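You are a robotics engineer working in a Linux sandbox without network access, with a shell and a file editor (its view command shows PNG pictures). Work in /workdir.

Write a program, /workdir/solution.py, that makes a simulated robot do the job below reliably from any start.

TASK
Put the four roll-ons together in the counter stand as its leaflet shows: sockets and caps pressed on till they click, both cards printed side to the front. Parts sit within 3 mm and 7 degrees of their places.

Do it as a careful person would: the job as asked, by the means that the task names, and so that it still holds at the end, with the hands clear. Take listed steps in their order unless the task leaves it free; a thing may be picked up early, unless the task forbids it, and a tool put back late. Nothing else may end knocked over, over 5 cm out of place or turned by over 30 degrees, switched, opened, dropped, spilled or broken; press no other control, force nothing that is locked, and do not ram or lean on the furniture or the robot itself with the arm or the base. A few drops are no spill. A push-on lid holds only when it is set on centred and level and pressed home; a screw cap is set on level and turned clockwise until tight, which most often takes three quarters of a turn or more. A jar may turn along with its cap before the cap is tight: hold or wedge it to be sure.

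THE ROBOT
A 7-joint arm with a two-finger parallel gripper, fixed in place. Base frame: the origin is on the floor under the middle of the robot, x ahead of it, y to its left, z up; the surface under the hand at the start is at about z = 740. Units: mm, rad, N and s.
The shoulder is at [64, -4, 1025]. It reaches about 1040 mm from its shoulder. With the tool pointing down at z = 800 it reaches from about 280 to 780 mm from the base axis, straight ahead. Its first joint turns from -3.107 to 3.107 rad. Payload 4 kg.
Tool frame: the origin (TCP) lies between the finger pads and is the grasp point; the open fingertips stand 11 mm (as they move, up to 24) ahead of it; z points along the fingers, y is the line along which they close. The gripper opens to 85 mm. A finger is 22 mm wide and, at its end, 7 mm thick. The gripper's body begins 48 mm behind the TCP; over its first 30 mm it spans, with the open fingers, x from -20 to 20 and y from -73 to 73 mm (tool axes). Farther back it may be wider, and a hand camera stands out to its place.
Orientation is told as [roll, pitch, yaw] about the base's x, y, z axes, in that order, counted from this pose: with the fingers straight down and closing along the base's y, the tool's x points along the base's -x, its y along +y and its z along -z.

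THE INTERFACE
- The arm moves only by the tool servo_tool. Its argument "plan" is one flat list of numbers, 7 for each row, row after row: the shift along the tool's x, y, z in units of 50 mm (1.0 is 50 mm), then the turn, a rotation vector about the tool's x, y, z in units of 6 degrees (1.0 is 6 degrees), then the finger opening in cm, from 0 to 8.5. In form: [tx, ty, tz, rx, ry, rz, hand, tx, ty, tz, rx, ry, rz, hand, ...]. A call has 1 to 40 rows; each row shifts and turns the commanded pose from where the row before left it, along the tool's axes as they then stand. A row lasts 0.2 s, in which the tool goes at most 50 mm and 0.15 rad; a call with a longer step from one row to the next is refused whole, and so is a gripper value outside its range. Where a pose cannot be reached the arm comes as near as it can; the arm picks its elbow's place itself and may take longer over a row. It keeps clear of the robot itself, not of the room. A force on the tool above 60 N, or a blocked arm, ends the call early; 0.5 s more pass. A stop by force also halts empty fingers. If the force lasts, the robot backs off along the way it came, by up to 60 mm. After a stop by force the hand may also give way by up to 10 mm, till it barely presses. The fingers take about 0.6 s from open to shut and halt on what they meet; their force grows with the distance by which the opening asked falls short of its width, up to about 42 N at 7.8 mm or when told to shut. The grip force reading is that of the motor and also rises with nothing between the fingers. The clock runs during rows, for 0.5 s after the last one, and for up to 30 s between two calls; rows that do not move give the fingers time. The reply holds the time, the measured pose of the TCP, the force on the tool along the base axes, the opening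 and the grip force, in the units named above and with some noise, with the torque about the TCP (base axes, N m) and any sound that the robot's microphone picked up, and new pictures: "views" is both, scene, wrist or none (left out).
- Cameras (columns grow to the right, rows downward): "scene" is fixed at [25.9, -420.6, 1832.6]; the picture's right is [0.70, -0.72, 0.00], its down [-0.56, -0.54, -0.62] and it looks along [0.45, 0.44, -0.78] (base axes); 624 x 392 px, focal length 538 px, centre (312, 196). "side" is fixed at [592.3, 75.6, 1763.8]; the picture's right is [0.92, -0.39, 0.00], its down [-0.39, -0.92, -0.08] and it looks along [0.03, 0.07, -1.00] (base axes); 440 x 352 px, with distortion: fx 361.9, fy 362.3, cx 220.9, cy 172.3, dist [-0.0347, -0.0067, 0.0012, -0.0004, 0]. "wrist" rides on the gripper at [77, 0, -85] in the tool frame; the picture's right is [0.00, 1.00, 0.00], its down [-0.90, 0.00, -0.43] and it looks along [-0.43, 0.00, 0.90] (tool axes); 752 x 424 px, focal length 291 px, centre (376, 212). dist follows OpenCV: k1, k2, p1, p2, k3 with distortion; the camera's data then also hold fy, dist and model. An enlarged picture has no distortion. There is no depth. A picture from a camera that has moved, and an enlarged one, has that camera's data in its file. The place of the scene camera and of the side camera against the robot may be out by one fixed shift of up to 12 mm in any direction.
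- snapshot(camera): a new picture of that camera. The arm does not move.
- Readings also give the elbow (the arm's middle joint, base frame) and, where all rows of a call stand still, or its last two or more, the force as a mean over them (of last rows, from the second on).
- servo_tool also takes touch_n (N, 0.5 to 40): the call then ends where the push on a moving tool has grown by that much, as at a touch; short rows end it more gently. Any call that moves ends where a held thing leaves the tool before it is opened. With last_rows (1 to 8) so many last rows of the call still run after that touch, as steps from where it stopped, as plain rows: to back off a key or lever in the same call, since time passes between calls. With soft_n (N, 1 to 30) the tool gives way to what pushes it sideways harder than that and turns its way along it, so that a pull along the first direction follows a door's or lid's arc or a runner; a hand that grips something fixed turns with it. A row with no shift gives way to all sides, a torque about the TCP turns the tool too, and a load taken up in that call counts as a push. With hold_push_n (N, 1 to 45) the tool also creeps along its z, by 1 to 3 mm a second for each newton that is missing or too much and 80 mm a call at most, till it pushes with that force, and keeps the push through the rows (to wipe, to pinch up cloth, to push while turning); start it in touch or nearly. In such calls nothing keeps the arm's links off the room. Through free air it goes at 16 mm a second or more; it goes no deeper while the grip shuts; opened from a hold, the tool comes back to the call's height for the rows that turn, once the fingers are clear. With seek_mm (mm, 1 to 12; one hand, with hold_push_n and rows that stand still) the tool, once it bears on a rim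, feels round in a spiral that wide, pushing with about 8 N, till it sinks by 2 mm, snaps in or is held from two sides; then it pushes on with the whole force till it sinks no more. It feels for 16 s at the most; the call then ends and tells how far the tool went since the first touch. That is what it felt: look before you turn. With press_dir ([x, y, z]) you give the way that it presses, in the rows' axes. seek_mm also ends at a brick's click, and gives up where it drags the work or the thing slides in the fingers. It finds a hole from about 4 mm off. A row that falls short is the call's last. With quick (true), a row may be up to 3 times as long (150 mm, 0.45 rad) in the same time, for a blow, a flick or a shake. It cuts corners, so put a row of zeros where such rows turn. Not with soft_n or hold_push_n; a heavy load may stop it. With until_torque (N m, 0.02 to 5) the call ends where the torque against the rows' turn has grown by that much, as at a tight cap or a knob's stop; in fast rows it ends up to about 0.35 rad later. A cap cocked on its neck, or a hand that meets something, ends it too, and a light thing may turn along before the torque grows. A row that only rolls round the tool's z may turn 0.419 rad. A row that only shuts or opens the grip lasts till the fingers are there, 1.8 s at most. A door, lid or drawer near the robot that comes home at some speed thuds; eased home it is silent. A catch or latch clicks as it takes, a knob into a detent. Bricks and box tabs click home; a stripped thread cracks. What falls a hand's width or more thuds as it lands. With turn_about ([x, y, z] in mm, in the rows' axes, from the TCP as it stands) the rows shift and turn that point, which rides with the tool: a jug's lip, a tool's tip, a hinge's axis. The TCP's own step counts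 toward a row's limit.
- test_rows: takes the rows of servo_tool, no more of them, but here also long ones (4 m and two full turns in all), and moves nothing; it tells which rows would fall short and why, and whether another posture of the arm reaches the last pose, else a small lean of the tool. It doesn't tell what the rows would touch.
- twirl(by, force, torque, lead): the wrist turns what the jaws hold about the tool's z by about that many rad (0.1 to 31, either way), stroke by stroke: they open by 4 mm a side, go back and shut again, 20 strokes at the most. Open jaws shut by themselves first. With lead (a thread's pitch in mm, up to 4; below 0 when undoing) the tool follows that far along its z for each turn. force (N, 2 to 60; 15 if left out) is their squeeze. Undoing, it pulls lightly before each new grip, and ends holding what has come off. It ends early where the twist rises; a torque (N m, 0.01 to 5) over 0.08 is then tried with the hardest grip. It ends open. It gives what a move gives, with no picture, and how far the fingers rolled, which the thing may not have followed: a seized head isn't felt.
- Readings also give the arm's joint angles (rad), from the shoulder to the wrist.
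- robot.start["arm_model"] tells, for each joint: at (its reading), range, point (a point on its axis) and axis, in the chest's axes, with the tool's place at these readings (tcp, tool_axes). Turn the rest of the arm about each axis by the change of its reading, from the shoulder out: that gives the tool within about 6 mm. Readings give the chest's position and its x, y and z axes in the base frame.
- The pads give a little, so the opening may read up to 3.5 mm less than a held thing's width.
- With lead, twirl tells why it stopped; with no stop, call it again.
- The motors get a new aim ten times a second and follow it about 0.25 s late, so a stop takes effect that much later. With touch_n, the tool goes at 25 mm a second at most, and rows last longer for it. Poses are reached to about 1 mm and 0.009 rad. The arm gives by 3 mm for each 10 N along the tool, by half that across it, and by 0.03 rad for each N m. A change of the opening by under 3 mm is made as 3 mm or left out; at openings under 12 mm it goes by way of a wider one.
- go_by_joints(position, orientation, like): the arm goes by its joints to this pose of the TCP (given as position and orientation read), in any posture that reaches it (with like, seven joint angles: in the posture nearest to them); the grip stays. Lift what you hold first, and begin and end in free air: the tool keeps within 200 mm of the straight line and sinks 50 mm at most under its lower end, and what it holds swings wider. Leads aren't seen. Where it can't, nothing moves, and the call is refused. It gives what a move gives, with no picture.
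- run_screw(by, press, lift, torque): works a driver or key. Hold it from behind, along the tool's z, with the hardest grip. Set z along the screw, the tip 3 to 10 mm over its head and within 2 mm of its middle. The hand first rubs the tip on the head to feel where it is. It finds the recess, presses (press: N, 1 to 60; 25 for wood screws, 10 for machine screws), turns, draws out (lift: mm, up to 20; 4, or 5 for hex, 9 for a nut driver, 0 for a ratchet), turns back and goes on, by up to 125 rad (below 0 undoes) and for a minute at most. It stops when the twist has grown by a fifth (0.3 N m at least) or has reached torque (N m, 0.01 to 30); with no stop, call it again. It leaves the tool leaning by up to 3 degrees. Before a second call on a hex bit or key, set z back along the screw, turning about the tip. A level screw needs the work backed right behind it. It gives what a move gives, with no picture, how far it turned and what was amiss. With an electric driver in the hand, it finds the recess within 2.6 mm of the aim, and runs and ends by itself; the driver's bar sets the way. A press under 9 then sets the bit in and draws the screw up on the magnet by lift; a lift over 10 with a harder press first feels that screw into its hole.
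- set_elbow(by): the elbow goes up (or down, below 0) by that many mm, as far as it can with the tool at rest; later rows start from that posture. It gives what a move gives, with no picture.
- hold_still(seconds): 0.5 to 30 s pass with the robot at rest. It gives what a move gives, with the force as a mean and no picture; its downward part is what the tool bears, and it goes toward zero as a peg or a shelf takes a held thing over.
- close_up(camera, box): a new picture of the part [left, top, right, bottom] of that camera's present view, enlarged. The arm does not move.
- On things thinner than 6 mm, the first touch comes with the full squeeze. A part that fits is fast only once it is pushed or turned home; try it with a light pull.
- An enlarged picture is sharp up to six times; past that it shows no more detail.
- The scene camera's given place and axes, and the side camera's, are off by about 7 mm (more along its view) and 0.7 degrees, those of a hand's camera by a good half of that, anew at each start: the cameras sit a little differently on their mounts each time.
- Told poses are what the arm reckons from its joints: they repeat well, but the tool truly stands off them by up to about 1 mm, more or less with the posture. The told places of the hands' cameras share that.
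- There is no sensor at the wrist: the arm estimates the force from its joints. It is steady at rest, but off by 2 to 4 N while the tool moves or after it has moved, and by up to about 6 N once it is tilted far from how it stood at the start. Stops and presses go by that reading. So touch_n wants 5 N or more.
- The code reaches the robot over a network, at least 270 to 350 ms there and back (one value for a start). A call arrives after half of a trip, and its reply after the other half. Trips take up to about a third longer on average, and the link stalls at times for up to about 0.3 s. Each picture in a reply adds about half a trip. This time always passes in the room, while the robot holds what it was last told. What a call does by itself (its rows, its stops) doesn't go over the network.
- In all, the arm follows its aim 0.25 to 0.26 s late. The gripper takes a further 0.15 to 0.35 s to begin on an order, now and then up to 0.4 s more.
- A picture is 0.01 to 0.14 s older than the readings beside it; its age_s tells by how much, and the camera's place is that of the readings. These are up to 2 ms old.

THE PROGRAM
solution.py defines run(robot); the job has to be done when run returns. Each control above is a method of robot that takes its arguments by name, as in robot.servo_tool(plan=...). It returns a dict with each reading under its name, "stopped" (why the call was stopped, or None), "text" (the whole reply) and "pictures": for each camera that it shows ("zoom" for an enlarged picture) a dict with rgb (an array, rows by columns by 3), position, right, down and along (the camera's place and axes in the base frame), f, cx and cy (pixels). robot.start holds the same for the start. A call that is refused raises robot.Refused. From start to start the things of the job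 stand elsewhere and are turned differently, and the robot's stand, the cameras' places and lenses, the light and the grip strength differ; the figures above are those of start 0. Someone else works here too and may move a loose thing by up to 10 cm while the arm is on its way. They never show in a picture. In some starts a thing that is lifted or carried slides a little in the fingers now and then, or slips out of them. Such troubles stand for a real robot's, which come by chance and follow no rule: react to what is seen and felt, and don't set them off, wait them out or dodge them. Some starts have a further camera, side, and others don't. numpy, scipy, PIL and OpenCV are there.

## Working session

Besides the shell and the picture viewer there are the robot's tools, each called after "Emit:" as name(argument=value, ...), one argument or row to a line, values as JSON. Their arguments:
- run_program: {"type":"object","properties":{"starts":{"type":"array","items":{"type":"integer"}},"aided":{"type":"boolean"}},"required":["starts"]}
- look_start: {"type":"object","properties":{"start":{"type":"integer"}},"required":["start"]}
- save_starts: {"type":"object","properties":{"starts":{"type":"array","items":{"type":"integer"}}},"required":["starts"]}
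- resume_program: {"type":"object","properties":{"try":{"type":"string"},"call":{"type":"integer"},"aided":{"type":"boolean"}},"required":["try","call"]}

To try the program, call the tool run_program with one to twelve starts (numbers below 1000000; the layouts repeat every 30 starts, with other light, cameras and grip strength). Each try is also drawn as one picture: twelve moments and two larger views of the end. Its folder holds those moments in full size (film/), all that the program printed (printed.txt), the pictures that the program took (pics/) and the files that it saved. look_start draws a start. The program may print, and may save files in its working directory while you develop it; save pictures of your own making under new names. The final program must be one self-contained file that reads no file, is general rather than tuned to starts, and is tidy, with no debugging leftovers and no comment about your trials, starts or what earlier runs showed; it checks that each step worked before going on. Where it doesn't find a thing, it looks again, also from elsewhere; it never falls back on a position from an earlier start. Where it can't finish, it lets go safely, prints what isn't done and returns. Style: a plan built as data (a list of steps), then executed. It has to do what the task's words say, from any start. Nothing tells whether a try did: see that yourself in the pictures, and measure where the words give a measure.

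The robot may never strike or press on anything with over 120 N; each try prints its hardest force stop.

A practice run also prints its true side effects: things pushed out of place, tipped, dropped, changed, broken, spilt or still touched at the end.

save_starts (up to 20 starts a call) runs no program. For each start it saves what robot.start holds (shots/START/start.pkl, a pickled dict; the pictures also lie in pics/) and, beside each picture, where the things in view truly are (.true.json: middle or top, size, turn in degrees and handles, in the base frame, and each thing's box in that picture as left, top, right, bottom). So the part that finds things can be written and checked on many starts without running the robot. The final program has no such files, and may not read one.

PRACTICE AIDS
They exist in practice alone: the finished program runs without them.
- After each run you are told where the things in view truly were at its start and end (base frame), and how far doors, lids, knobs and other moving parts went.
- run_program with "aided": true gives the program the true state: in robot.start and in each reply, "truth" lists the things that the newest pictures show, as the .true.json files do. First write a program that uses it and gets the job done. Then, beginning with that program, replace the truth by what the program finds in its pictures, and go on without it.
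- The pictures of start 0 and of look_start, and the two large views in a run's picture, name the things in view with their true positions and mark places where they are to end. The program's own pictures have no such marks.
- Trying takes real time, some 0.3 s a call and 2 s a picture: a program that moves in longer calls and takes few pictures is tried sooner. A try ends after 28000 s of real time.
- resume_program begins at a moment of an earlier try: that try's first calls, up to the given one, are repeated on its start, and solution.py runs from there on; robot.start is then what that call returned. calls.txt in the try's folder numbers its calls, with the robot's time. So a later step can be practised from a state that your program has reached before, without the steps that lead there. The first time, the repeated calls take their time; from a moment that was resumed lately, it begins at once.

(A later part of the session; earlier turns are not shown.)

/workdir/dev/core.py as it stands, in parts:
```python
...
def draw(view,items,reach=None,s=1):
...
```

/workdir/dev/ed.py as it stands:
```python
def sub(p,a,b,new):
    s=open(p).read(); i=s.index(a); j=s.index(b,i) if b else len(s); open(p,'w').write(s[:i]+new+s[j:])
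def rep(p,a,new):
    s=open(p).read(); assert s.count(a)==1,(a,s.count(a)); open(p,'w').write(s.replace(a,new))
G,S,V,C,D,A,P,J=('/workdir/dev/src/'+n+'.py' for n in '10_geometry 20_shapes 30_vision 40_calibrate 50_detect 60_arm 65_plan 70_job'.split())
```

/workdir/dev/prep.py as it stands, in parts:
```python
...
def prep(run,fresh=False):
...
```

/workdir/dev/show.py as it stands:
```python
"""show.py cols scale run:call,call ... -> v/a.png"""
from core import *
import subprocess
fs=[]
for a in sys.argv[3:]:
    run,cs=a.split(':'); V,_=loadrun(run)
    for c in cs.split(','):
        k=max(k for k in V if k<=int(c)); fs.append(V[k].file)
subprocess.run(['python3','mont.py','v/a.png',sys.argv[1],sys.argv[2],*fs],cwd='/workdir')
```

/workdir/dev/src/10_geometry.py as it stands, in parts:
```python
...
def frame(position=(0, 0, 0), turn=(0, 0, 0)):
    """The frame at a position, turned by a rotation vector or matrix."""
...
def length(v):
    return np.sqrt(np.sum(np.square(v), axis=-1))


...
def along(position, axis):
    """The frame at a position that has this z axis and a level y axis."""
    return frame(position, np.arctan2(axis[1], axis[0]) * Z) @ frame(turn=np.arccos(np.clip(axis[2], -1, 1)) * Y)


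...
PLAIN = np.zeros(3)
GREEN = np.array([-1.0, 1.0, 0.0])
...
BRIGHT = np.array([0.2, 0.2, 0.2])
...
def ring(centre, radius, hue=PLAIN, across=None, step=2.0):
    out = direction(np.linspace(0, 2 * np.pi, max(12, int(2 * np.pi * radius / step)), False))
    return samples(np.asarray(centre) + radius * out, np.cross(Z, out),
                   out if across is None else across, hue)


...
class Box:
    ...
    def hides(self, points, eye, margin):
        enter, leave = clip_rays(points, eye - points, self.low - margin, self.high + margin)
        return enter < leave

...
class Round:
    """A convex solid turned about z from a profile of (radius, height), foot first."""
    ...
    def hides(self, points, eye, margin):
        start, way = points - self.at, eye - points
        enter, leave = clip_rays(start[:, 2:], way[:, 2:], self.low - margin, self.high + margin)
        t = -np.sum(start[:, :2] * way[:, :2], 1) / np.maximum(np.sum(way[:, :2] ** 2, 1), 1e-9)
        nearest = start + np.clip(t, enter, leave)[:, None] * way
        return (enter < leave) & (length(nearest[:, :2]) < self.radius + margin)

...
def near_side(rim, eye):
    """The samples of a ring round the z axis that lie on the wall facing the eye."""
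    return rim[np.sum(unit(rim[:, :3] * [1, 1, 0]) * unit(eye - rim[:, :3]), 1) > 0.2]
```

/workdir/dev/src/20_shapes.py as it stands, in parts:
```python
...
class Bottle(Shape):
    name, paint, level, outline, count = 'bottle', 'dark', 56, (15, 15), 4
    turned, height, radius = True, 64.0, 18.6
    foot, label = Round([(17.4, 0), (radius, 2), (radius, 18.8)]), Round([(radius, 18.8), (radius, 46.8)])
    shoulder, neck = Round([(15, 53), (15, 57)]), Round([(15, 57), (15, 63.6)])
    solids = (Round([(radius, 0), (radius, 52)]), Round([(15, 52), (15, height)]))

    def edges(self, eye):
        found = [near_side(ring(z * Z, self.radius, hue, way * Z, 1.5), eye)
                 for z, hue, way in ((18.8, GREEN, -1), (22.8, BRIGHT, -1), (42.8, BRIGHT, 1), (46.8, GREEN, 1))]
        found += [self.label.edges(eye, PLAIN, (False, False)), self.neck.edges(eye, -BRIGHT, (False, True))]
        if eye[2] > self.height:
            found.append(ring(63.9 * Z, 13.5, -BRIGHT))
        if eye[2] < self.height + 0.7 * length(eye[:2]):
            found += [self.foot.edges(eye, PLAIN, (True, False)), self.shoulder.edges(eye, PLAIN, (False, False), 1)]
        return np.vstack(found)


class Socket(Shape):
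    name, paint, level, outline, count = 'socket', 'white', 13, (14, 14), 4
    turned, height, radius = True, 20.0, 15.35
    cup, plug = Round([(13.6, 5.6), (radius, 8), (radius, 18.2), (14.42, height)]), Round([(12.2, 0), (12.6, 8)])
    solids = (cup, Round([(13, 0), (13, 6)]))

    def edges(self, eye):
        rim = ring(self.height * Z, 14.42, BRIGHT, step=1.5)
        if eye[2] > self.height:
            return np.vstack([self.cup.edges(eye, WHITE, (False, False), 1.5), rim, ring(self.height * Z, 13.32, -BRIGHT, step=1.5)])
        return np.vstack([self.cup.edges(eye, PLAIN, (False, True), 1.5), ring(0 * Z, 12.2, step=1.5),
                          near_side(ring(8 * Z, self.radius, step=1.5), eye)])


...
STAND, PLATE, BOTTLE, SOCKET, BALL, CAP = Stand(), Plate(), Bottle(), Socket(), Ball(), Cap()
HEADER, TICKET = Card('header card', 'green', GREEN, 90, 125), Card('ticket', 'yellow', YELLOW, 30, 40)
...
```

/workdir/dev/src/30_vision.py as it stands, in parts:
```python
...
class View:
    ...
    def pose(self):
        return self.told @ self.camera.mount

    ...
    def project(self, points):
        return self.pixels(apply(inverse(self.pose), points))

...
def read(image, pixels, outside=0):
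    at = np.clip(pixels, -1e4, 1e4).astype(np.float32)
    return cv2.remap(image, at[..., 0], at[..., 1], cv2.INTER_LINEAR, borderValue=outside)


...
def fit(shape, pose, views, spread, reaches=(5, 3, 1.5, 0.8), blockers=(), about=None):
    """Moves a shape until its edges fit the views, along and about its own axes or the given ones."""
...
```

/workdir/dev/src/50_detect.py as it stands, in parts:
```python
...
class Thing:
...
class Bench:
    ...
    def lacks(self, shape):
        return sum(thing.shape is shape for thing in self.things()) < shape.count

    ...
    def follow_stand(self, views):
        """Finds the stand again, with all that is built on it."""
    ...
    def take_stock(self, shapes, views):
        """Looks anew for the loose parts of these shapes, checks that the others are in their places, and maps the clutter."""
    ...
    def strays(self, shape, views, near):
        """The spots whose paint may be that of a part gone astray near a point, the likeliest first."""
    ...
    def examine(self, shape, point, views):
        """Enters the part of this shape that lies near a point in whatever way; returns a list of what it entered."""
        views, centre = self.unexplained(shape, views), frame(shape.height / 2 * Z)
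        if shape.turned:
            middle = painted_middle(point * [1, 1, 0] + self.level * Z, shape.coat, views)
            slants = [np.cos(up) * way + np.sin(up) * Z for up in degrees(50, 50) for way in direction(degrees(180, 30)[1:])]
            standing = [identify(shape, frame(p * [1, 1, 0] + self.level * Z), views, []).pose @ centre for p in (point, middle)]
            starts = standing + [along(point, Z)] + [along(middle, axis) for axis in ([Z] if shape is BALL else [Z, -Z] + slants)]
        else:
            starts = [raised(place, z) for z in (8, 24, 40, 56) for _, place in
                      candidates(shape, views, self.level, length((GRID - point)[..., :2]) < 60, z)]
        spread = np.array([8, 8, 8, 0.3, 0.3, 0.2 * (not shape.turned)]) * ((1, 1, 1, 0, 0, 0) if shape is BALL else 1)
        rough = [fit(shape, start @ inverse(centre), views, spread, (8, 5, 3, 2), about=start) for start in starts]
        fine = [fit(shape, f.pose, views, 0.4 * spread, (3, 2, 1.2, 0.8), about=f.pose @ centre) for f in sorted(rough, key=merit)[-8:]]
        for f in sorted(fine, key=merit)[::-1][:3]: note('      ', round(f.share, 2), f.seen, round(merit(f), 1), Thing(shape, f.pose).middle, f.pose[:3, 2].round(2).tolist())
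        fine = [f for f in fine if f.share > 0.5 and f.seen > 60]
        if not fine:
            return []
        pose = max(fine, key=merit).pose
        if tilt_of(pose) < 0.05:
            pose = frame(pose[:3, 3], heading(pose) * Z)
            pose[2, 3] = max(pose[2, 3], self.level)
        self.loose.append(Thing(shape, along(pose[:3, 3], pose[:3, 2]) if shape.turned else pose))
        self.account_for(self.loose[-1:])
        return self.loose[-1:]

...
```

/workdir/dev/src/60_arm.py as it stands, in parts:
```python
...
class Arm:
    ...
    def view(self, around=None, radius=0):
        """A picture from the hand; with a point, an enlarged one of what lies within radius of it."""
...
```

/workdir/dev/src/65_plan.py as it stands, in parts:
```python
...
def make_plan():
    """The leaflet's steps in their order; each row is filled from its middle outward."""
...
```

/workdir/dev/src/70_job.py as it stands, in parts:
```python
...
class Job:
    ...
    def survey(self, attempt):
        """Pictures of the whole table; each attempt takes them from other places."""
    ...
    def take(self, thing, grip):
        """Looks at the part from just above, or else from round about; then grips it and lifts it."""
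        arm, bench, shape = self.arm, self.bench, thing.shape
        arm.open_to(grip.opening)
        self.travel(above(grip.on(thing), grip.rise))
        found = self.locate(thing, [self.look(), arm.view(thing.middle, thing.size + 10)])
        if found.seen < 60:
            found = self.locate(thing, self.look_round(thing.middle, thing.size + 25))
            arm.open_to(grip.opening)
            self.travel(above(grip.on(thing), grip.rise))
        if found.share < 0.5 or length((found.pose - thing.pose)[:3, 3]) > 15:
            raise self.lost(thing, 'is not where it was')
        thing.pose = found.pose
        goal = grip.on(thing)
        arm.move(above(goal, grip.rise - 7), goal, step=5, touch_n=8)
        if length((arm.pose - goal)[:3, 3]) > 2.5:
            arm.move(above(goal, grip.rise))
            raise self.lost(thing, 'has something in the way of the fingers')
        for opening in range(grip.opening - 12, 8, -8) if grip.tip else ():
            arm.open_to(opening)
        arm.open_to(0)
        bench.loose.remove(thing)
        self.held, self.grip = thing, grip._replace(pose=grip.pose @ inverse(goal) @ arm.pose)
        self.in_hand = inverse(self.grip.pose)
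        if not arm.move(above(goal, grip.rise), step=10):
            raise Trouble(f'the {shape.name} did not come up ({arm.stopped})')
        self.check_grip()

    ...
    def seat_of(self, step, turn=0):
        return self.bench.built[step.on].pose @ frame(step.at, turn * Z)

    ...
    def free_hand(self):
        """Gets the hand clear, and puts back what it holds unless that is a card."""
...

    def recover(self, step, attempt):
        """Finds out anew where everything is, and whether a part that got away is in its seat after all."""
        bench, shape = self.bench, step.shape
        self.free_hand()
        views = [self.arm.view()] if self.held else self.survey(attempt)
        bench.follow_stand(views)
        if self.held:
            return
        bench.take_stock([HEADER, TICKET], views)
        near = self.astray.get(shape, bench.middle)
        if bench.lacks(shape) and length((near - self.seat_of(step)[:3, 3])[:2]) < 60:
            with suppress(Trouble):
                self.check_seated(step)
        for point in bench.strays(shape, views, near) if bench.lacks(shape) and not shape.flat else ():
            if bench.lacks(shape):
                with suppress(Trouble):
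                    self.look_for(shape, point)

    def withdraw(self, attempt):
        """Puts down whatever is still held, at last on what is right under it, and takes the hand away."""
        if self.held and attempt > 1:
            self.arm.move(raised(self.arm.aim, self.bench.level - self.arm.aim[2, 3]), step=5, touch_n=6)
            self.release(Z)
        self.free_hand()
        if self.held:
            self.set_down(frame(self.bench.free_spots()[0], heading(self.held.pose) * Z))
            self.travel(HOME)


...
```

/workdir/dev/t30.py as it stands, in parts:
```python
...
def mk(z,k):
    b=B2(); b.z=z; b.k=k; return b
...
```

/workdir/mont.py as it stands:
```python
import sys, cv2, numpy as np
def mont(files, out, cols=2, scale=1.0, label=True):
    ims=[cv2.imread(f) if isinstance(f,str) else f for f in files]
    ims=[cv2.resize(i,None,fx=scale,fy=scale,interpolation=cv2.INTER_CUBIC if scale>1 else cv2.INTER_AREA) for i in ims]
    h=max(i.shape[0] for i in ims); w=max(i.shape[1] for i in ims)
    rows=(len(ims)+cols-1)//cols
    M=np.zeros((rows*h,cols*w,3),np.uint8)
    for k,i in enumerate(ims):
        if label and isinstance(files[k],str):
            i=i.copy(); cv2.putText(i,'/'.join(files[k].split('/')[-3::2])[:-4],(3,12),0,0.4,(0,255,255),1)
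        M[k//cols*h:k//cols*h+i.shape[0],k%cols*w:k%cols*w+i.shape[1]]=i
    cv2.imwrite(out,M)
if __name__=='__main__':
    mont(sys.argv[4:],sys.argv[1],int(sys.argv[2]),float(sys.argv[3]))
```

```bash
cd /workdir/dev; cat > t31.py <<'E'
import sys; sys.argv=sys.argv[:1]
exec(open('t30.py').read())
ims=[]
for run,n,p in (('027_start7',212,None),('027_start24',212,(780.4,400.6,740.4))):
    b,V,cam,L=prep(run)
    if p is None: p=min((t.pose[:3,3] for t in b.loose if t.shape is BOTTLE),key=lambda q:-q[0])
    m=mk(50,0); f=fit(m,frame(p),[V[n-1],V[n]],(6,6,0,0,0,0)); print(p,f)
    im=draw(V[n],[(m,f.pose)],1,3); c=(V[n].project(f.pose[:3,3]+52*Z)*3).astype(int)
    im=(255*(im/255.)**0.6).astype(np.uint8)
    ims.append(im[c[1]-360:c[1]+360,c[0]-360:c[0]+360])
cv2.imwrite('../v/a.png',np.hstack(ims))
E
python3 t31.py
```

```text
[934.391 273.793 739.718] Fit(pose=array([[  1.   ,   0.   ,   0.   , 933.326],
       [  0.   ,   1.   ,   0.   , 274.99 ],
       [  0.   ,   0.   ,   1.   , 739.718],
       [  0.   ,   0.   ,   0.   ,   1.   ]]), share=np.float64(0.7402597402597403), seen=np.int64(231))
(780.4, 400.6, 740.4) Fit(pose=array([[  1.   ,   0.   ,   0.   , 778.981],
       [  0.   ,   1.   ,   0.   , 399.967],
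       [  0.   ,   0.   ,   1.   , 740.4  ],
       [  0.   ,   0.   ,   0.   ,   1.   ]]), share=np.float64(0.6237623762376238), seen=np.int64(202))
```

View /workdir/v/a.png

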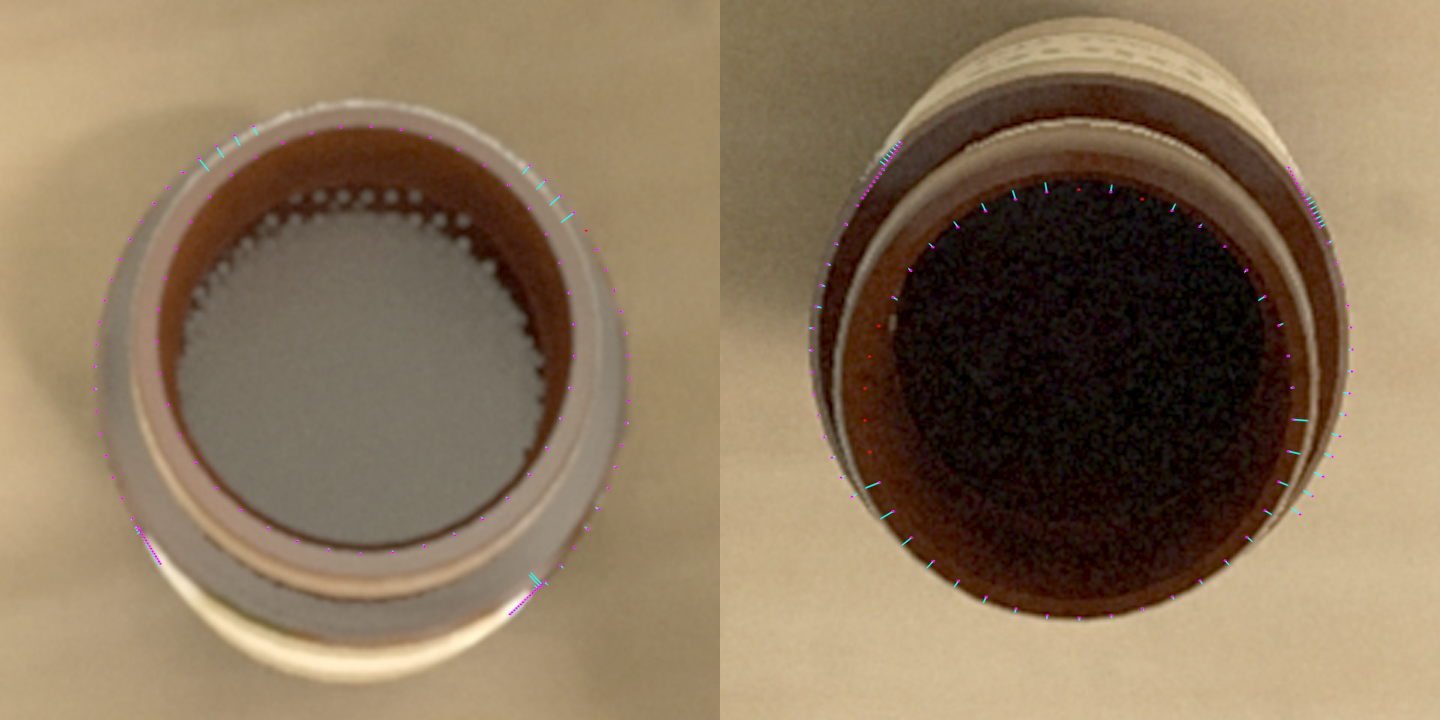

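```bash
cd /workdir/dev; python3 - <<'E'
from ed import *
sub(S,"    shoulder, neck = Round([(15, 53), (15, 57)])","class Socket",'''    shoulder = Round([(radius, 46.8), (radius, 50), (15, 53)])
    collar, neck = Round([(15, 53), (15, 57)]), Round([(15, 57), (15, 63.6)])
    solids = (Round([(radius, 0), (radius, 51)]), Round([(15, 51), (15, height)]))

    def edges(self, eye):
        found = [near_side(ring(z * Z, self.radius, hue, way * Z, 1.5), eye)
                 for z, hue, way in ((18.8, GREEN, -1), (22.8, BRIGHT, -1), (42.8, BRIGHT, 1), (46.8, GREEN, 1))]
        shoulder, neck = self.shoulder.edges(eye, -BRIGHT, (False, False), 1.5), self.neck.edges(eye, -BRIGHT, (False, True), 1.5)
        found += [self.label.edges(eye, PLAIN, (False, False)), shoulder[~self.solids[1].hides(shoulder[:, :3], eye, 0.3)],
                  neck[~self.solids[0].hides(neck[:, :3], 2 * neck[:, :3] - eye, -0.7)]]
        if eye[2] > self.height:
            found.append(ring(63.9 * Z, 13.5, -BRIGHT))
        if eye[2] < self.height + 0.7 * length(eye[:2]):
            found += [self.foot.edges(eye, PLAIN, (True, False)), self.collar.edges(eye, PLAIN, (False, False), 1)]
        return np.vstack(found)


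''')
rep(J,"        if found.seen < 60:\n","        if found.seen < 60 or found.share < 0.5:\n")
E
sed -i 's/^models=.*/models=[old]/' t30.py; python3 t30.py 027_start23 027_start24 027_start7 026_start17 2>&1 | grep -v -e calibrate -e stock -e spare | awk '{printf "%s %s %s %s | ", $2,$3,$4,$5} END {print ""}'
cd ../runs; grep -n -A60 "==== socket 2 0" 027_start7/notes.txt | cut -c1-250
```

```text
114 0.62 0.85/402 0.7 | 131 0.44 0.76/322 0.5 | 149 0.82 0.86/430 -0.4 | 166 0.08 0.87/238 -1.1 | 207 0.09 0.88/238 -0.2 | 249 0.08 0.89/238 -0.0 | 294 0.08 0.91/238 -0.1 | 336 0.09 0.87/238 -0.5 | 377 0.09 0.87/238 -0.2 | 114 0.65 0.83/410 0.3 | 131 0.46 0.85/342 0.5 | 179 0.86 0.83/441 0.2 | 195 0.46 0.72/348 -0.0 | 212 0.23 0.66/248 -0.2 | 255 0.23 0.64/248 0.6 | 297 0.23 0.64/250 0.3 | 340 0.23 0.62/250 0.3 | 382 0.23 0.60/250 0.7 | 424 0.23 0.61/248 0.5 | 115 0.65 0.78/410 0.5 | 132 0.89 0.82/446 0.8 | 180 0.46 0.79/348 0.4 | 196 0.88 0.80/446 -0.4 | 212 0.18 0.71/262 -1.2 | 60 0.66 0.88/410 0.2 | 76 0.88 0.93/440 0.3 | 129 0.47 0.79/352 0.4 | 146 0.89 0.91/444 0.2 | 164 1.00 0.89/456 -0.1 | 
110: 225 ==== socket 2 0
111- 225 choose 0.0 [589.1 263.8 739.7] [-240.   -0.    0.] 30.5 0
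112- 226 travel 0.0 5 [589.1 263.8 802.4] [-240.   -0.    0.]
113- 229 found 0.76 356 [-0.1 -0.6  0. ]
114- 233 grip 0.48 159 [ 0.3 -0.1 -0. ] [-0.1  0.1  0. ]
115- 233 travel 0.0 5 [598.9  17.7 870. ] [-241.8    0.1   -0.1]
116- 235 SLIPPED socket [597.6  59.4 870.5] 14 19
117- 235 TROUBLE injected slip
118- 235 ==== socket 2 1
119- 237 travel 0.0 5 [ 550.   40. 1060.] [-180.    20.6   -0. ]
120- 266 follow 0.9 3006 [ 0.7 -0. ]
121- 266    unsure socket [657.3 291.9 749.7] 0.5 1765 [-0.1  0.1  0. ]
122- 266    unsure socket [469.9 234.2 749.7] 0.48 1298 [0.1 0.2 0. ]
123- 266 stock 13 [489.3 993.7 759.8] [('ba', 365, 45), ('ba', 583, -210), ('ba', 705, 27), ('ba', 814, -296), ('ca', 415, -103), ('ca', 503, -226), ('ca', 649, -186), ('ca', 718, -178), ('he', 742, 429), ('so', 470, 234), ('so', 657, 292), ('so', 72
124- 267 travel 0.0 5 [ 561.2 -134.1  945.9] [-178.2   20.6    0.7]
125- 269 travel 0.0 5 [551.7 165.7 945.9] [-178.2   20.6    0.7]
126- 271 travel 0.0 5 [610.8  17.5 968.6] [-178.2   -0.7   -0. ]
127- 273 seated 0.23 547 [ 0.4 -0.2  1. ] [ 0.  0. -0.]
128- 273    stray socket 0.43 [ 616.  -120.   752.7]
129- 273    stray socket 0.43 [ 540.  -120.   751.7]
130- 273    stray socket 0.37 [ 784.  -192.   751.7]
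131- 273    stray socket 0.37 [ 696.  -120.   752.7]
132- 273    stray socket 0.34 [ 576.  -424.   751.7]
133- 274 travel 0.0 5 [ 543.  -257.7  876.9] [-192.2   20.2   -4.4]
134- 276 travel 0.0 5 [606.3  35.6 876.9] [-192.2   20.2   -4.4]
135- 279 travel 0.0 5 [ 627.7 -122.5  899.6] [-192.2   -0.7    0.2]
136- 281        0.17 409 -0.6 [ 606.4 -124.3  753. ] [0.0, 0.82, -0.58]
137- 281        0.17 409 -0.6 [ 600.4 -124.3  753. ] [-0.0, 0.82, -0.58]
138- 281        0.16 414 -0.6 [ 601.7 -128.8  761. ] [0.0, 1.0, -0.01]
139- 282 travel 0.0 5 [ 462.5 -255.3  875.9] [-194.   20.   -5.]
140- 284 travel 0.0 5 [535.3  35.8 875.9] [-194.   20.   -5.]
141- 287 travel 0.0 5 [ 551.7 -122.9  898.6] [-194.    -0.7    0.2]
142- 289        0.18 426 -0.6 [ 539.9 -112.8  760.3] [0.0, 0.99, 0.15]
143- 289        0.17 428 -0.6 [ 543.1 -112.8  760.2] [0.0, 0.99, 0.15]
144- 289        0.09 417 -1.0 [ 534.9 -112.1  760.9] [0.37, -0.53, -0.76]
145- 290 travel 0.0 5 [ 743.1 -181.1  875.9] [-194.9   19.9   -5.3]
146- 292 travel 0.0 5 [683.5 -10.2 870.3] [-194.9   29.4   -7.8]
147- 294 travel 0.0 5 [ 514.2 -275.6  968.1] [-194.9   36.5   -9.7]
148- 296        0.22 413 -0.3 [ 793.1 -183.4  773.1] [0.57, 0.75, -0.34]
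149- 296        0.22 410 -0.4 [ 789.6 -187.6  775.6] [0.06, 1.0, -0.05]
150- 296        0.18 406 -0.5 [ 786.1 -182.8  783.3] [0.98, 0.06, -0.19]
151- 297 travel 0.0 5 [682.2  35.3 876.9] [-190.7   20.3   -3.8]
152- 299 travel 0.0 5 [ 640.5 -185.8  876.9] [-190.7   20.3   -3.8]
153- 301 travel 0.0 5 [488.6  71.8 969.1] [-190.7   37.1   -7. ]
154- 303        0.11 441 -0.9 [ 694.3 -118.4  754. ] [0.32, -0.05, -0.95]
155- 303        0.1 417 -0.9 [ 695.5 -113.1  758.7] [0.5, -0.71, -0.5]
156- 303        0.09 426 -0.9 [ 687.4 -111.5  761.6] [0.0, -0.78, -0.63]
157- 304 travel 0.0 5 [ 448.1 -513.   875.9] [-219.4   15.9  -13.1]
158- 306 travel 0.0 5 [ 466.5 -334.   969.9] [-219.4   24.3  -20. ]
159- 308 travel 0.0 5 [ 543.3 -397.1  875.9] [-219.4   15.9  -13.1]
160- 310        0.18 476 -0.5 [ 576.3 -401.2  769.9] [-0.87, -0.17, 0.47]
161- 310        0.18 481 -0.5 [ 576.1 -402.1  774.2] [-0.79, -0.41, 0.46]
162- 310        0.17 414 -0.6 [ 575.1 -399.6  767.1] [0.37, 0.74, -0.57]
163- 310 choose 0.0 [657.3 291.9 739.7] [-225.   -0.    0.] 30.5 0
164- 311 travel 0.9 5 [657.3 291.9 802.4] [-225.   -0.    0.]
165- 315 found 0.75 356 [-0.2 -0.6  0. ]
166- 319 grip 0.35 158 [-0.2 -0.2 -0.4] [ 0.6 -2.   0. ]
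167- 319 travel 0.0 5 [598.7  17.  870.6] [-226.7   -0.3    0.1]
168- 321 stand 0.97 263 [0.2 0.5]
169- 322 grip 0.53 159 [-0.4  0.1 -0.1] [-0.1  0.2  0. ]
170- 324 gap 1.4 [-0.4  0. ]
```

```bash
cd /workdir/runs; grep -n -A75 "==== socket 4 0" 027_start7/notes.txt | grep -v travel| cut -c1-200; grep -n -A25 "==== socket 3 0" 027_start7/notes.txt | cut -c1-200 | head -50; cd ../dev; python3 show.py 2 1 027_start7:268,270,273,245
```

```text
204: 380 ==== socket 4 0
205- 380 TROUBLE no such part can be reached
206- 380 ==== socket 4 1
208- 410 follow 0.91 2977 [-0.1 -0. ]
209- 410 stock 10 [489.2 994.1 760. ] [('ba', 365, 45), ('ba', 583, -210), ('ba', 705, 27), ('ba', 814, -296), ('ca', 415, -103), ('ca', 503, -226), ('ca', 649, -186), ('ca', 718, -178), ('he', 742, 4
210- 410    stray socket 0.46 [ 616.  -120.   752.7]
211- 410    stray socket 0.45 [ 544.  -120.   752.7]
212- 410    stray socket 0.4 [ 784.  -192.   752.7]
213- 410    stray socket 0.36 [ 696.  -120.   751.7]
214- 410    stray socket 0.35 [ 576.  -424.   751.7]
218- 417        0.17 410 -0.6 [ 602.6 -124.2  753.1] [0.0, 0.82, -0.58]
219- 417        0.16 409 -0.6 [ 606.7 -124.2  753.2] [0.0, 0.82, -0.58]
220- 417        0.17 478 -0.6 [ 598.7 -123.1  754.7] [-0.0, -0.82, 0.58]
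224- 425        0.18 425 -0.5 [ 541.5 -112.6  760.7] [-0.0, 0.99, 0.15]
225- 425        0.13 408 -0.8 [ 536.7 -110.2  764. ] [0.1, -0.76, -0.64]
226- 425        0.09 412 -0.9 [ 539.6 -113.6  762.9] [-0.46, 0.16, -0.87]
230- 433        0.22 410 -0.3 [ 789.4 -187.7  776.3] [0.06, 1.0, -0.05]
231- 433        0.21 413 -0.4 [ 793.  -183.5  773.5] [0.56, 0.76, -0.33]
232- 433        0.19 407 -0.5 [ 786.1 -183.1  784. ] [0.98, 0.05, -0.2]
236- 440        0.15 447 -0.7 [ 684.  -113.4  768. ] [-0.0, -0.81, 0.58]
237- 440        0.11 441 -0.9 [ 694.4 -118.4  753.9] [0.32, -0.06, -0.95]
238- 440        0.1 425 -0.9 [ 687.4 -111.6  761.5] [-0.0, -0.78, -0.63]
242- 447        0.18 477 -0.5 [ 576.3 -401.4  770. ] [-0.86, -0.15, 0.5]
243- 447        0.17 394 -0.6 [ 571.7 -406.8  776.7] [0.57, 0.82, -0.03]
244- 447        0.17 471 -0.6 [ 582.7 -406.8  774.3] [-0.07, -0.89, 0.46]
245- 447 TROUBLE no such part can be reached
246- 447 ==== socket 4 2
248- 477 follow 0.89 2810 [ 0.1 -0.1]
249- 477 stock 10 [490.1 993.9 842.1] [('ba', 365, 45), ('ba', 583, -210), ('ba', 705, 27), ('ba', 814, -296), ('ca', 415, -103), ('ca', 503, -226), ('ca', 649, -186), ('ca', 718, -178), ('he', 742, 4
250- 477    stray socket 0.45 [ 532.  -124.   751.7]
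251- 477    stray socket 0.41 [ 616.  -124.   751.7]
252- 477    stray socket 0.4 [ 784.  -192.   751.7]
253- 477    stray socket 0.32 [ 692.  -120.   752.7]
254- 477    stray socket 0.29 [ 820.  -196.   779.7]
258- 485        0.18 426 -0.5 [ 540.8 -113.1  760.3] [-0.0, 0.98, 0.18]
259- 485        0.18 426 -0.6 [ 538.5 -113.1  760.3] [0.0, 0.98, 0.18]
260- 485        0.12 407 -0.8 [ 533.1 -110.6  763.5] [0.09, -0.75, -0.66]
264- 493        0.15 410 -0.7 [ 600.5 -127.2  749. ] [0.0, 0.82, -0.57]
265- 493        0.15 409 -0.7 [ 606.1 -127.3  749. ] [0.0, 0.82, -0.57]
266- 493        0.16 482 -0.7 [ 599.1 -123.1  755. ] [-0.0, -0.82, 0.57]
270- 501        0.2 433 -0.5 [ 791.5 -180.   770. ] [-0.46, -0.84, 0.29]
271- 501        0.18 421 -0.5 [ 791.2 -181.7  775.9] [-0.3, -0.37, -0.88]
272- 501        0.18 432 -0.5 [ 789.6 -182.2  777. ] [0.0, -0.3, -0.95]
276- 508        0.17 404 -0.6 [ 691.9 -112.1  750.1] [-0.0, 0.88, -0.48]
277- 508        0.17 470 -0.6 [ 686.8 -115.4  759.4] [0.0, 0.94, 0.34]
278- 508        0.17 472 -0.6 [ 686.8 -115.4  759.4] [0.0, 0.94, 0.34]
176: 333 ==== socket 3 0
177- 333 choose 0.0 [469.9 234.2 739.7] [-300.    0.    0.] 30.5 0
178- 334 travel 0.0 5 [469.9 234.2 802.4] [-300.    0.    0.]
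179- 338 found 0.77 356 [ 0.7 -0.6  0. ]
180- 342 grip 0.54 160 [-0.5  0.4 -0.1] [ 0.1  0.1 -0. ]
181- 342 travel 0.0 5 [600.8  70.4 870.9] [-301.8    0.1   -0.1]
182- 344 stand 0.97 198 [-0.  -0.4]
183- 345 grip 0.6 160 [-0.5  0.4 -0.1] [-0.   0.1 -0. ]
184- 347 gap 1.1 [ 0.2 -0.1]
185- 350 seated 0.8 177 [-0.2 -0.5  1.6] [ 0.  0. -0.]
186- 351 travel 1.0 5 [600.8  70.9 866. ] [-300.    0.    0.]
187- 353 top [0.7 0.5 0.8]
188- 354 press 26 ['snap']
189- 355    !! 817.4 [602.2, 71.7, 863.1] 22.0 {'stopped': 'stopped in row 3: the held thing left the tool; the commanded pose is now the measured one'}
190- 356 ==== socket 1 0
191- 356 choose 0.0 [720.9 234.8 739.7] [-75.   0.  -0.] 30.5 0
192- 357 travel 0.0 5 [720.9 234.8 802.4] [-75.   0.  -0.]
193- 361 found 0.83 356 [ 0.  -0.8  0. ]
194- 365 grip 0.57 159 [0.1 0.5 0.3] [ 0.1 -0.2  0. ]
195- 365 travel 0.9 5 [597.3 -37.1 870.8] [-76.5   0.    0.1]
196- 368 stand 0.97 152 [-0. -0.]
197- 369 grip 0.57 160 [1.1 0.4 0.5] [-0.  -3.2 -0. ]
198- 371 gap 1.3 [ 0.9 -0.2]
199- 374 seated 0.89 180 [ 0.2 -0.   1.6] [ 0.  0. -0.]
200- 375 travel 1.0 5 [597.5 -37.  866. ] [-75.   0.  -0.]
201- 377 top [-0.3  0.4  1. ]
```

View /workdir/v/a.png

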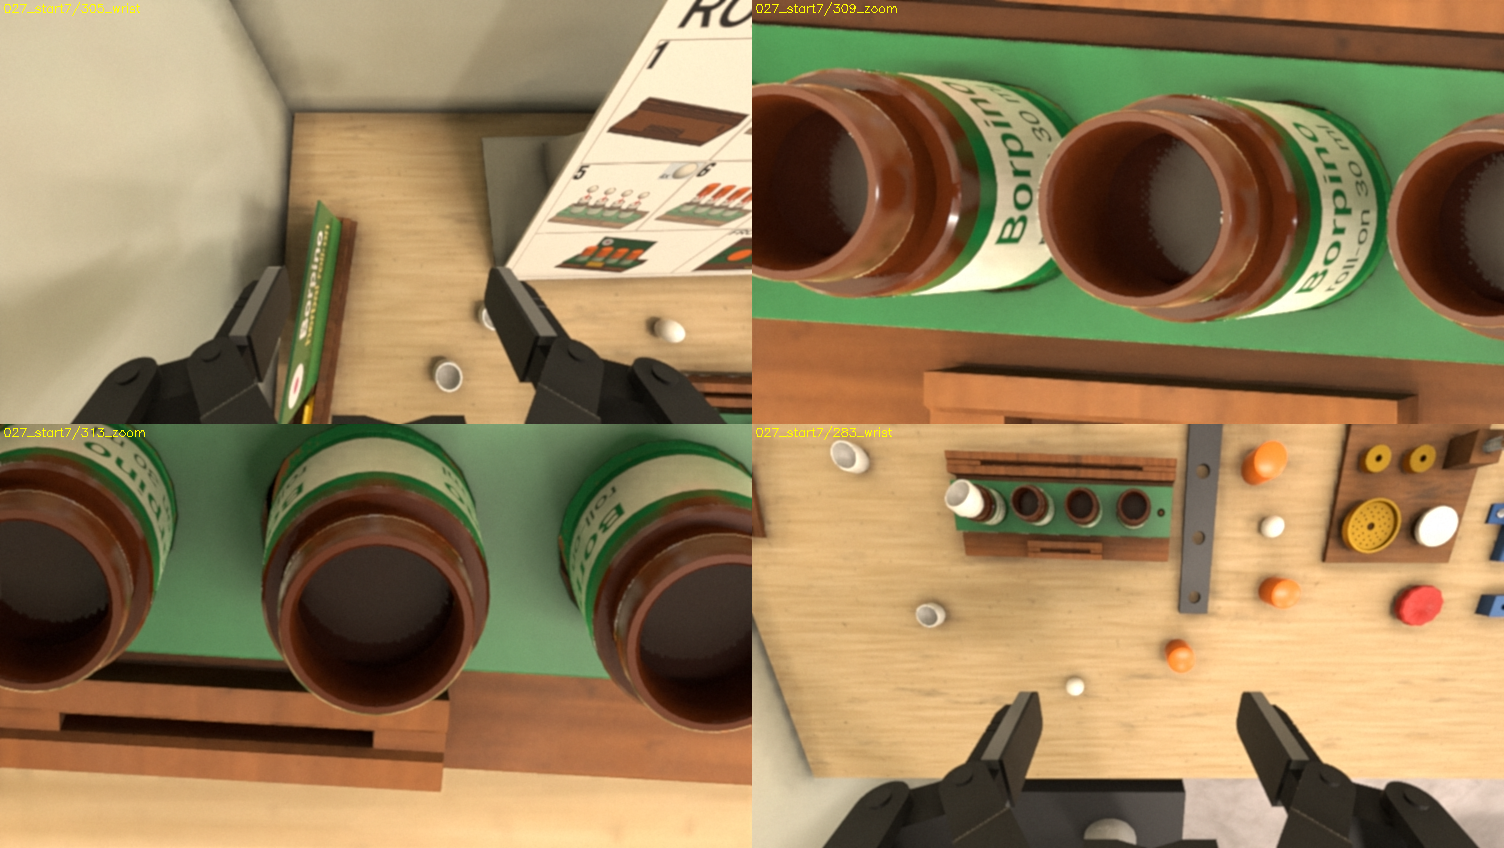

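```bash
cd /workdir/dev; python3 - <<'E'
from ed import *
sub(J,"    def recover(self, step, attempt):","    def withdraw(",'''    def find_stray(self, step, views):
        """Looks for a part that got away: in its seat, wherever its paint shows, and at the other free seats."""
        bench, shape = self.bench, step.shape
        near = self.astray.get(shape, bench.middle)
        free = [s for s in make_plan() if s.shape is shape and s.name not in bench.built]
        seats = [partial(self.check_seated, s) for s in free]
        points = [] if shape.flat else bench.strays(shape, views, near) + [Thing(shape, self.seat_of(s)).middle for s in free]
        spots = [partial(self.look_for, shape, point) for point in points]
        first = int(length((near - self.seat_of(step)[:3, 3])[:2]) < 60)
        for look in seats[:first] + spots[:-len(free)] + seats[first:] + spots[-len(free):]:
            if bench.lacks(shape):
                with suppress(Trouble):
                    look()

    def recover(self, step, attempt):
        """Finds out anew where everything is."""
        self.free_hand()
        views = [self.arm.view()] if self.held else self.survey(attempt)
        self.bench.follow_stand(views)
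        if not self.held:
            self.bench.take_stock([HEADER, TICKET], views)
            if self.bench.lacks(step.shape):
                self.find_stray(step, views)

''')
rep(D,"starts = standing + [along(point, Z)] + [along(middle, axis) for axis in ([Z] if shape is BALL else [Z, -Z] + slants)]",
"starts = standing + [along(p, axis) for p in (point, middle) for axis in (Z, -Z)]\n            starts += [] if shape is BALL else [along(middle, axis) for axis in slants]")
E
cd ../runs; grep -B12 -A3 TROUBLE 027_start21/notes.txt | grep -v travel | cut -c1-170 | tail -120
```

```text
  49 stand 0.82 157 [-0.2  0.1]
  50 grip 0.76 338 [ 0.5  0.  -0.1] [-0.2  0.2 -0.2]
  52 gap 0.1 [ 0.2 -1.1]
  55 seated 0.77 387 [ 0.7 -0.3  0.2] [ 0.   0.  -0.1]
  55 ==== bottle 2 0
  55 choose 2.7 [383.9 256.4 739.8] [-195.   -0.    0.] 37 0
  59 found 0.82 370 [ 0.5 -0.8  0. ]
  63 grip 0.92 188 [ 0.4 -0.2 -0.3] [0.1 0.2 0. ]
  65 SLIPPED bottle [533.8 181.9 838.4] 9 16
  65 TROUBLE injected slip
  65 ==== bottle 2 1
  95 follow 0.86 2620 [ 0.1 -0.2]
--
 172 seated 0.34 89 [-0.5 -1.1  1.4] [ 0.  0. -0.]
 180 seated 0.88 583 [ 0.4 -0.8  0.3] [ 0.  0. -0.]
 180 ==== socket 2 0
 180 choose 0.0 [671.7 355.4 739.8] [-255.   -0.    0.] 30.5 0
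 184 found 0.76 356 [ 0.1 -0.4  0. ]
 188 grip 0.57 159 [ 1.4 -0.5  0.1] [-0.  -0.1 -0. ]
 190 SLIPPED socket [608.7 147.3 872.7] 12 14
 190 TROUBLE injected slip
 190 ==== socket 2 1
 220 follow 0.87 2615 [-0.2  0. ]
--
 318 grip 0.28 155 [ 0.2 -1.1 -4.2] [ 0.  -7.6 -0. ]
 320 gap 13.1 [0.4 1.3]
 322 grip 0.3 155 [ 0.7 -1.1 -4.9] [-0.  -7.1 -0. ]
 324 gap 13.6 [ 0.  -1.1]
 326 grip 0.28 155 [ 0.3 -1.1 -4.4] [-0.  -7.6 -0. ]
 328 gap 13.6 [1.3 0.7]
 330 grip 0.31 157 [ 0.4 -1.  -4.4] [-0. -8. -0.]
 332 gap 13.6 [-1.3 -0.9]
 334 grip 0.3 155 [ 0.5 -1.  -4.7] [ 0.1 -7.5  0. ]
 336 gap 13.3 [-0.6  1.8]
 338 grip 0.33 156 [ 0.5 -1.  -4.6] [-0.  -7.7 -0. ]
 340 gap 13.6 [ 0.1 -1. ]
 341 TROUBLE the socket does not go in
 341 ==== socket 3 1
 345 grip 0.19 154 [ 0.3 -1.1 -2.2] [ 0.2 -3.4  0. ]
--
 467 found 0.73 356 [-0.  -0.3  0. ]
 471 grip 0.56 158 [ 0.3 -0.1  0.2] [-0.2 -0.1 -0. ]
 473 stand 0.92 210 [ 0.3 -0.1]
 474 grip 0.61 158 [ 0.4 -0.2  0. ] [-0.3 -0.  -0. ]
 476 gap 1.4 [ 0.2 -0.9]
 479 seated 0.74 178 [-0.  -0.5  1.9] [0. 0. 0.]
 482 top [ 0.6 -0.2  1.1]
 483 press 26 ['snap']
 484    !! 1026.4 [608.0, 91.2, 856.3] 20.5 {'stopped': 'stopped in row 2: the held thing left the tool; the commanded pose is now the measured one'}
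 485 ==== socket 4 0
 485 TROUBLE no such part can be reached
 485 ==== socket 4 1
 515 follow 0.86 2592 [-0.2  0. ]
--
 588 grip 0.68 68 [-0.   0.4  0.1] [-0. -0.  0.]
 590 gap 5.3 [0.4 0.1]
 593 seated 0.67 173 [0.7 0.1 0.7] [0. 0. 0.]
 593 ball light 1.8 2.27
 593 ==== ball 4 0
 593 choose 5.0 [750.4  57.3 740.4] [-330.    17.3   10. ] 25 0
 598 found 1.0 156 [ 0.  -0.1 -0.3]
 602 grip 0.69 68 [-0.2  0.4  0.4] [-0. -0.  0.]
 604    !! 1273.7 [721.8, 90.3, 885.5] 34.3 {'heard': 'thud'}
 604 SLIPPED ball [721.8  90.3 885.5] 6 18
 604 TROUBLE injected slip
 604 ==== ball 4 1
 637 follow 0.87 2575 [ 0.2 -0.2]
--
 657 grip 0.61 70 [-0.6  0.8  0.1] [-0.  -0.1  0. ]
 659 gap 6.5 [ 1.1 -0.2]
 662 seated 0.6 168 [ 0.  -0.   0.6] [ 0.  0. -0.]
 662 ball light 1.68 2.22
 662 ==== cap 2 0
 662 choose 0.0 [356.4   8.4 739.8] [-300.    0.    0.] 36.5 0
 666 found 0.93 294 [-0.7 -0.5  0. ]
 670 grip 0.7 148 [-0.3  0.8  0.9] [ 0.2 -0.3 -0. ]
 672    !! 1428.0 [590.7, 135.0, 887.7] 45.5 {'heard': 'thud'}
 672 SLIPPED cap [590.7 135.  887.7] 17 21
 672 TROUBLE injected slip
 672 ==== cap 2 1
 702 follow 0.87 2565 [ 0.3 -0.1]
--
 858 grip 0.98 119 [-0.1 -0.5  0.1] [0.3 0.7 0.3]
 860 gap 14.2 [ 3.8 -0.2]
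 862 grip 0.97 120 [-0.2 -0.5 -0.4] [0.3 1.1 0.3]
 864 gap 10.6 [-2.9 -0.2]
 866 grip 0.92 119 [ 0.1 -0.3 -0.3] [0.3 0.5 0.2]
 868 gap 14.0 [ 6.2 -0.7]
 870 grip 0.98 120 [-0.6 -0.5 -0.2] [0.2 1.8 0.2]
 872 gap 9.2 [-5.9  0.4]
 874 grip 0.92 119 [ 0.5 -0.4 -0.3] [ 0.3 -0.2  0.2]
 876 gap 14.6 [ 9.3 -0.8]
 878 grip 0.98 117 [ 1.1 -0.5 -0.6] [ 0.3 -1.5  0.4]
 880 gap 13.8 [-9.5  0.2]
 881 TROUBLE the header card does not go in
 881 ==== header card 1
 885 follow 0.9 286 [-0.8  0. ]
```

```bash
cd /workdir/runs; awk '$1>=220 && $1<=400' 027_start21/notes.txt | grep -v travel | cut -c1-150 | grep -v "^ *[0-9]*        " | head -70; echo; awk '$1>=830' 027_start21/notes.txt | cut -c1-150
```

```text
 220 follow 0.87 2615 [-0.2  0. ]
 220    unsure socket [410.3 328.6 749.8] 0.47 836 [0.3 0.4 0. ]
 220 stock 13 [589.6 992.9 762.3] [('ba', 539, 146), ('ba', 697, -113), ('ba', 750, 57), ('ba', 823, -84), ('ca', 356, 8), ('ca', 578, -127), ('ca', 6
 227 seated 0.31 547 [-0.   0.7 -0.2] [ 0.  0. -0.]
 227    stray socket 0.37 [788.  -16.  763.8]
 227    stray socket 0.36 [528.  -16.  751.8]
 227    stray socket 0.35 [784.  288.  763.8]
 227    stray socket 0.31 [604.  -16.  751.8]
 227    stray socket 0.29 [944.  -40.  779.8]
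 265 choose 0.0 [505.9 368.  739.8] [-255.   -0.    0.] 30.5 0
 270 found 0.72 356 [ 0.6 -0.8  0. ]
 274 grip 0.58 159 [0.3 0.4 0.1] [-0.4 -0.1 -0. ]
 276 stand 0.88 242 [-0.4 -0.1]
 277 grip 0.61 159 [ 0.4  0.3 -0.1] [-0.6  0.1 -0. ]
 279 gap 1.4 [-0.   0.1]
 282 seated 0.77 178 [-0.4  0.2  1.9] [0. 0. 0.]
 285 top [ 0.3 -0.4  1. ]
 286 press 26 ['snap']
 288 ==== socket 3 0
 288 choose 0.0 [410.3 328.6 739.8] [-240.   -0.    0.] 30.5 0
 292 found 0.77 356 [ 1.1 -0.1  0. ]
 296 grip 0.55 158 [ 0.4 -0.1 -0.3] [-0.1 -0.  -0. ]
 298 stand 0.9 184 [0.3 0.1]
 299 grip 0.56 158 [ 0.5 -0.1 -0.5] [ 0.  0. -0.]
 302 gap 17.9 [1.  1.7]
 305 grip 0.5 158 [-0.9 -0.  -1.2] [ 0.1  2.3 -0. ]
 308 gap 14.8 [1.1 2.1]
 310 grip 0.31 155 [ 0.4 -1.  -4.5] [ 0.  -7.5 -0. ]
 312 gap 13.4 [1.7 0.5]
 314 grip 0.32 155 [ 0.3 -1.  -4.6] [ 0.1 -7.5  0. ]
 316 gap 13.4 [-1.7  0.8]
 318 grip 0.28 155 [ 0.2 -1.1 -4.2] [ 0.  -7.6 -0. ]
 320 gap 13.1 [0.4 1.3]
 322 grip 0.3 155 [ 0.7 -1.1 -4.9] [-0.  -7.1 -0. ]
 324 gap 13.6 [ 0.  -1.1]
 326 grip 0.28 155 [ 0.3 -1.1 -4.4] [-0.  -7.6 -0. ]
 328 gap 13.6 [1.3 0.7]
 330 grip 0.31 157 [ 0.4 -1.  -4.4] [-0. -8. -0.]
 332 gap 13.6 [-1.3 -0.9]
 334 grip 0.3 155 [ 0.5 -1.  -4.7] [ 0.1 -7.5  0. ]
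 336 gap 13.3 [-0.6  1.8]
 338 grip 0.33 156 [ 0.5 -1.  -4.6] [-0.  -7.7 -0. ]
 340 gap 13.6 [ 0.1 -1. ]
 341 TROUBLE the socket does not go in
 341 ==== socket 3 1
 345 grip 0.19 154 [ 0.3 -1.1 -2.2] [ 0.2 -3.4  0. ]
 377 follow 0.87 2601 [-0.1  0. ]
 377 stock 11 [589.3 992.5 762. ] [('ba', 539, 146), ('ba', 697, -113), ('ba', 750, 57), ('ba', 823, -84), ('ca', 356, 8), ('ca', 578, -127), ('ca', 6
 377    stray socket 0.87 [412.  328.  763.8]
 377    stray socket 0.33 [436.  276.  824.8]
 377    stray socket 0.31 [252.  532.  824.8]
 377    stray socket 0.29 [784.  288.  763.8]
 377    stray socket 0.29 [228.  400.  799.8]

 830 travel 0.0 5 [503.9 427.5 928.8] [-136.1   21.9   21.1]
 832 travel 0.0 5 [576.9 497.8 934.4] [-136.1   14.9   14.3]
 834 card 0.87 374 [-0.3 -0.6 -0.7] [607.5 524.5 747. ] [ -0.4   4.1 176.1]
 834 print -0.38 1.0 0.211
 834 print -0.36 0.97 0.232
 835 choose 2.6 [607.5 524.5 747. ] [-184.3   15.5    2.2] 3 6
 836 travel 0.0 5 [604.7 515.2 910.1] [-184.3   15.5    2.2]
 839 found 0.97 270 [0.4 0.2 0. ]
 846 grip 0.75 118 [ 1.1 -0.4  1.5] [ 0.2 -1.3  0.4]
 846 travel 0.0 5 [564.9 170.5 918.6] [-91.3   0.5  16.4]
 849 stand 0.93 156 [0.4 0.1]
 850 grip 0.97 119 [ 0.2 -0.6  0.1] [0.3 0.2 0.3]
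 852 gap 13.1 [ 0.6 -1. ]
 854 grip 0.97 118 [ 1.2 -0.6 -1.3] [ 0.4 -1.8  0.4]
 856 gap 11.9 [ 0.8 -0. ]
 858 grip 0.98 119 [-0.1 -0.5  0.1] [0.3 0.7 0.3]
 860 gap 14.2 [ 3.8 -0.2]
 862 grip 0.97 120 [-0.2 -0.5 -0.4] [0.3 1.1 0.3]
 864 gap 10.6 [-2.9 -0.2]
 866 grip 0.92 119 [ 0.1 -0.3 -0.3] [0.3 0.5 0.2]
 868 gap 14.0 [ 6.2 -0.7]
 870 grip 0.98 120 [-0.6 -0.5 -0.2] [0.2 1.8 0.2]
 872 gap 9.2 [-5.9  0.4]
 874 grip 0.92 119 [ 0.5 -0.4 -0.3] [ 0.3 -0.2  0.2]
 876 gap 14.6 [ 9.3 -0.8]
 878 grip 0.98 117 [ 1.1 -0.5 -0.6] [ 0.3 -1.5  0.4]
 880 gap 13.8 [-9.5  0.2]
 881 TROUBLE the header card does not go in
 881 ==== header card 1
 883 travel 0.0 5 [ 550.   40. 1060.] [-180.    20.6   -0. ]
 885 follow 0.9 286 [-0.8  0. ]
 885 travel 0.0 5 [565.  170.8 916.5] [-91.2   0.6  16.6]
 887 stand 0.92 117 [ 0.7 -0.1]
 888 grip 0.97 117 [ 2.2 -0.6 -1. ] [ 0.3 -3.8  0.4]
 890 gap 11.4 [-0.6 -0.3]
 892 grip 0.97 117 [ 1.9 -0.6 -1. ] [ 0.4 -3.4  0.5]
 894 gap 11.4 [ 0.8 -0.1]
 896 grip 0.95 117 [ 2.  -0.5 -1.4] [ 0.4 -3.7  0.4]
 898 gap 11.6 [ 2.9 -0.3]
 900 grip 0.97 118 [ 0.3 -0.5 -0.1] [ 0.3 -0.6  0.3]
 902 gap 11.9 [-2.5  0.1]
 904 grip 0.97 119 [-0.  -0.6 -1.3] [0.1 0.1 0.2]
 906 gap 16.9 [5.9 0.2]
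 908 grip 0.97 119 [-0.2 -0.5  0. ] [0.2 0.6 0.3]
 910 gap 8.8 [-5.9 -0.1]
 915 seated 0.95 119 [-1.9 -0.5  0.8] [ 0.2 -0.   0.1]
 915 top -0.8
 915 ==== ticket 0
 916 travel 0.0 5 [566.3 407.9 892. ] [-127.8   12.6   16.3]
 918 travel 0.0 5 [386.8 421.3 985.9] [-127.8   19.3   24.8]
 920 travel 0.0 5 [445.5 252.3 984.2] [-127.8   23.1   29.8]
 922 card 0.86 340 [-0.2 -1.8  0.3] [474.  533.8 748. ] [ -0.3   0.5 175.9]
 922 print -0.29 1.0 0.117
 922 print -0.28 1.0 0.084
 922 print -0.63 1.0 0.266
 923 choose 25.1 [474.  533.8 748. ] [-4.1  0.8  8.6] 3 9
 924 travel 0.0 5 [472.8 520.9 833.3] [-4.1  0.8  8.6]
 928 found 0.93 226 [-0.1 -0.2 -0. ]
 933 grip 0.95 116 [-0.5  1.2 -0.5] [ 0.9  0.5 -0. ]
 933 travel 15.4 4 [669.7 170.  838. ] [-271.4  -10.6    0.8]
 937 stand 0.8 90 [-0.4 -0.2]
 938 grip 0.92 111 [-0.8  1.3 -0.5] [ 0.1  1.  -0.5]
 940 gap 0.7 [0.2 0.1]
 945 seated 0.94 70 [0.9 0.1 0.5] [-0.5  0.   0.3]
 945 top 0.4
 945 ==== withdrawing 0
 946 travel 2.1 3 [ 550.   40. 1060.] [-180.    20.6   -0. ]
 947 end, real 1569 cpu 354
```

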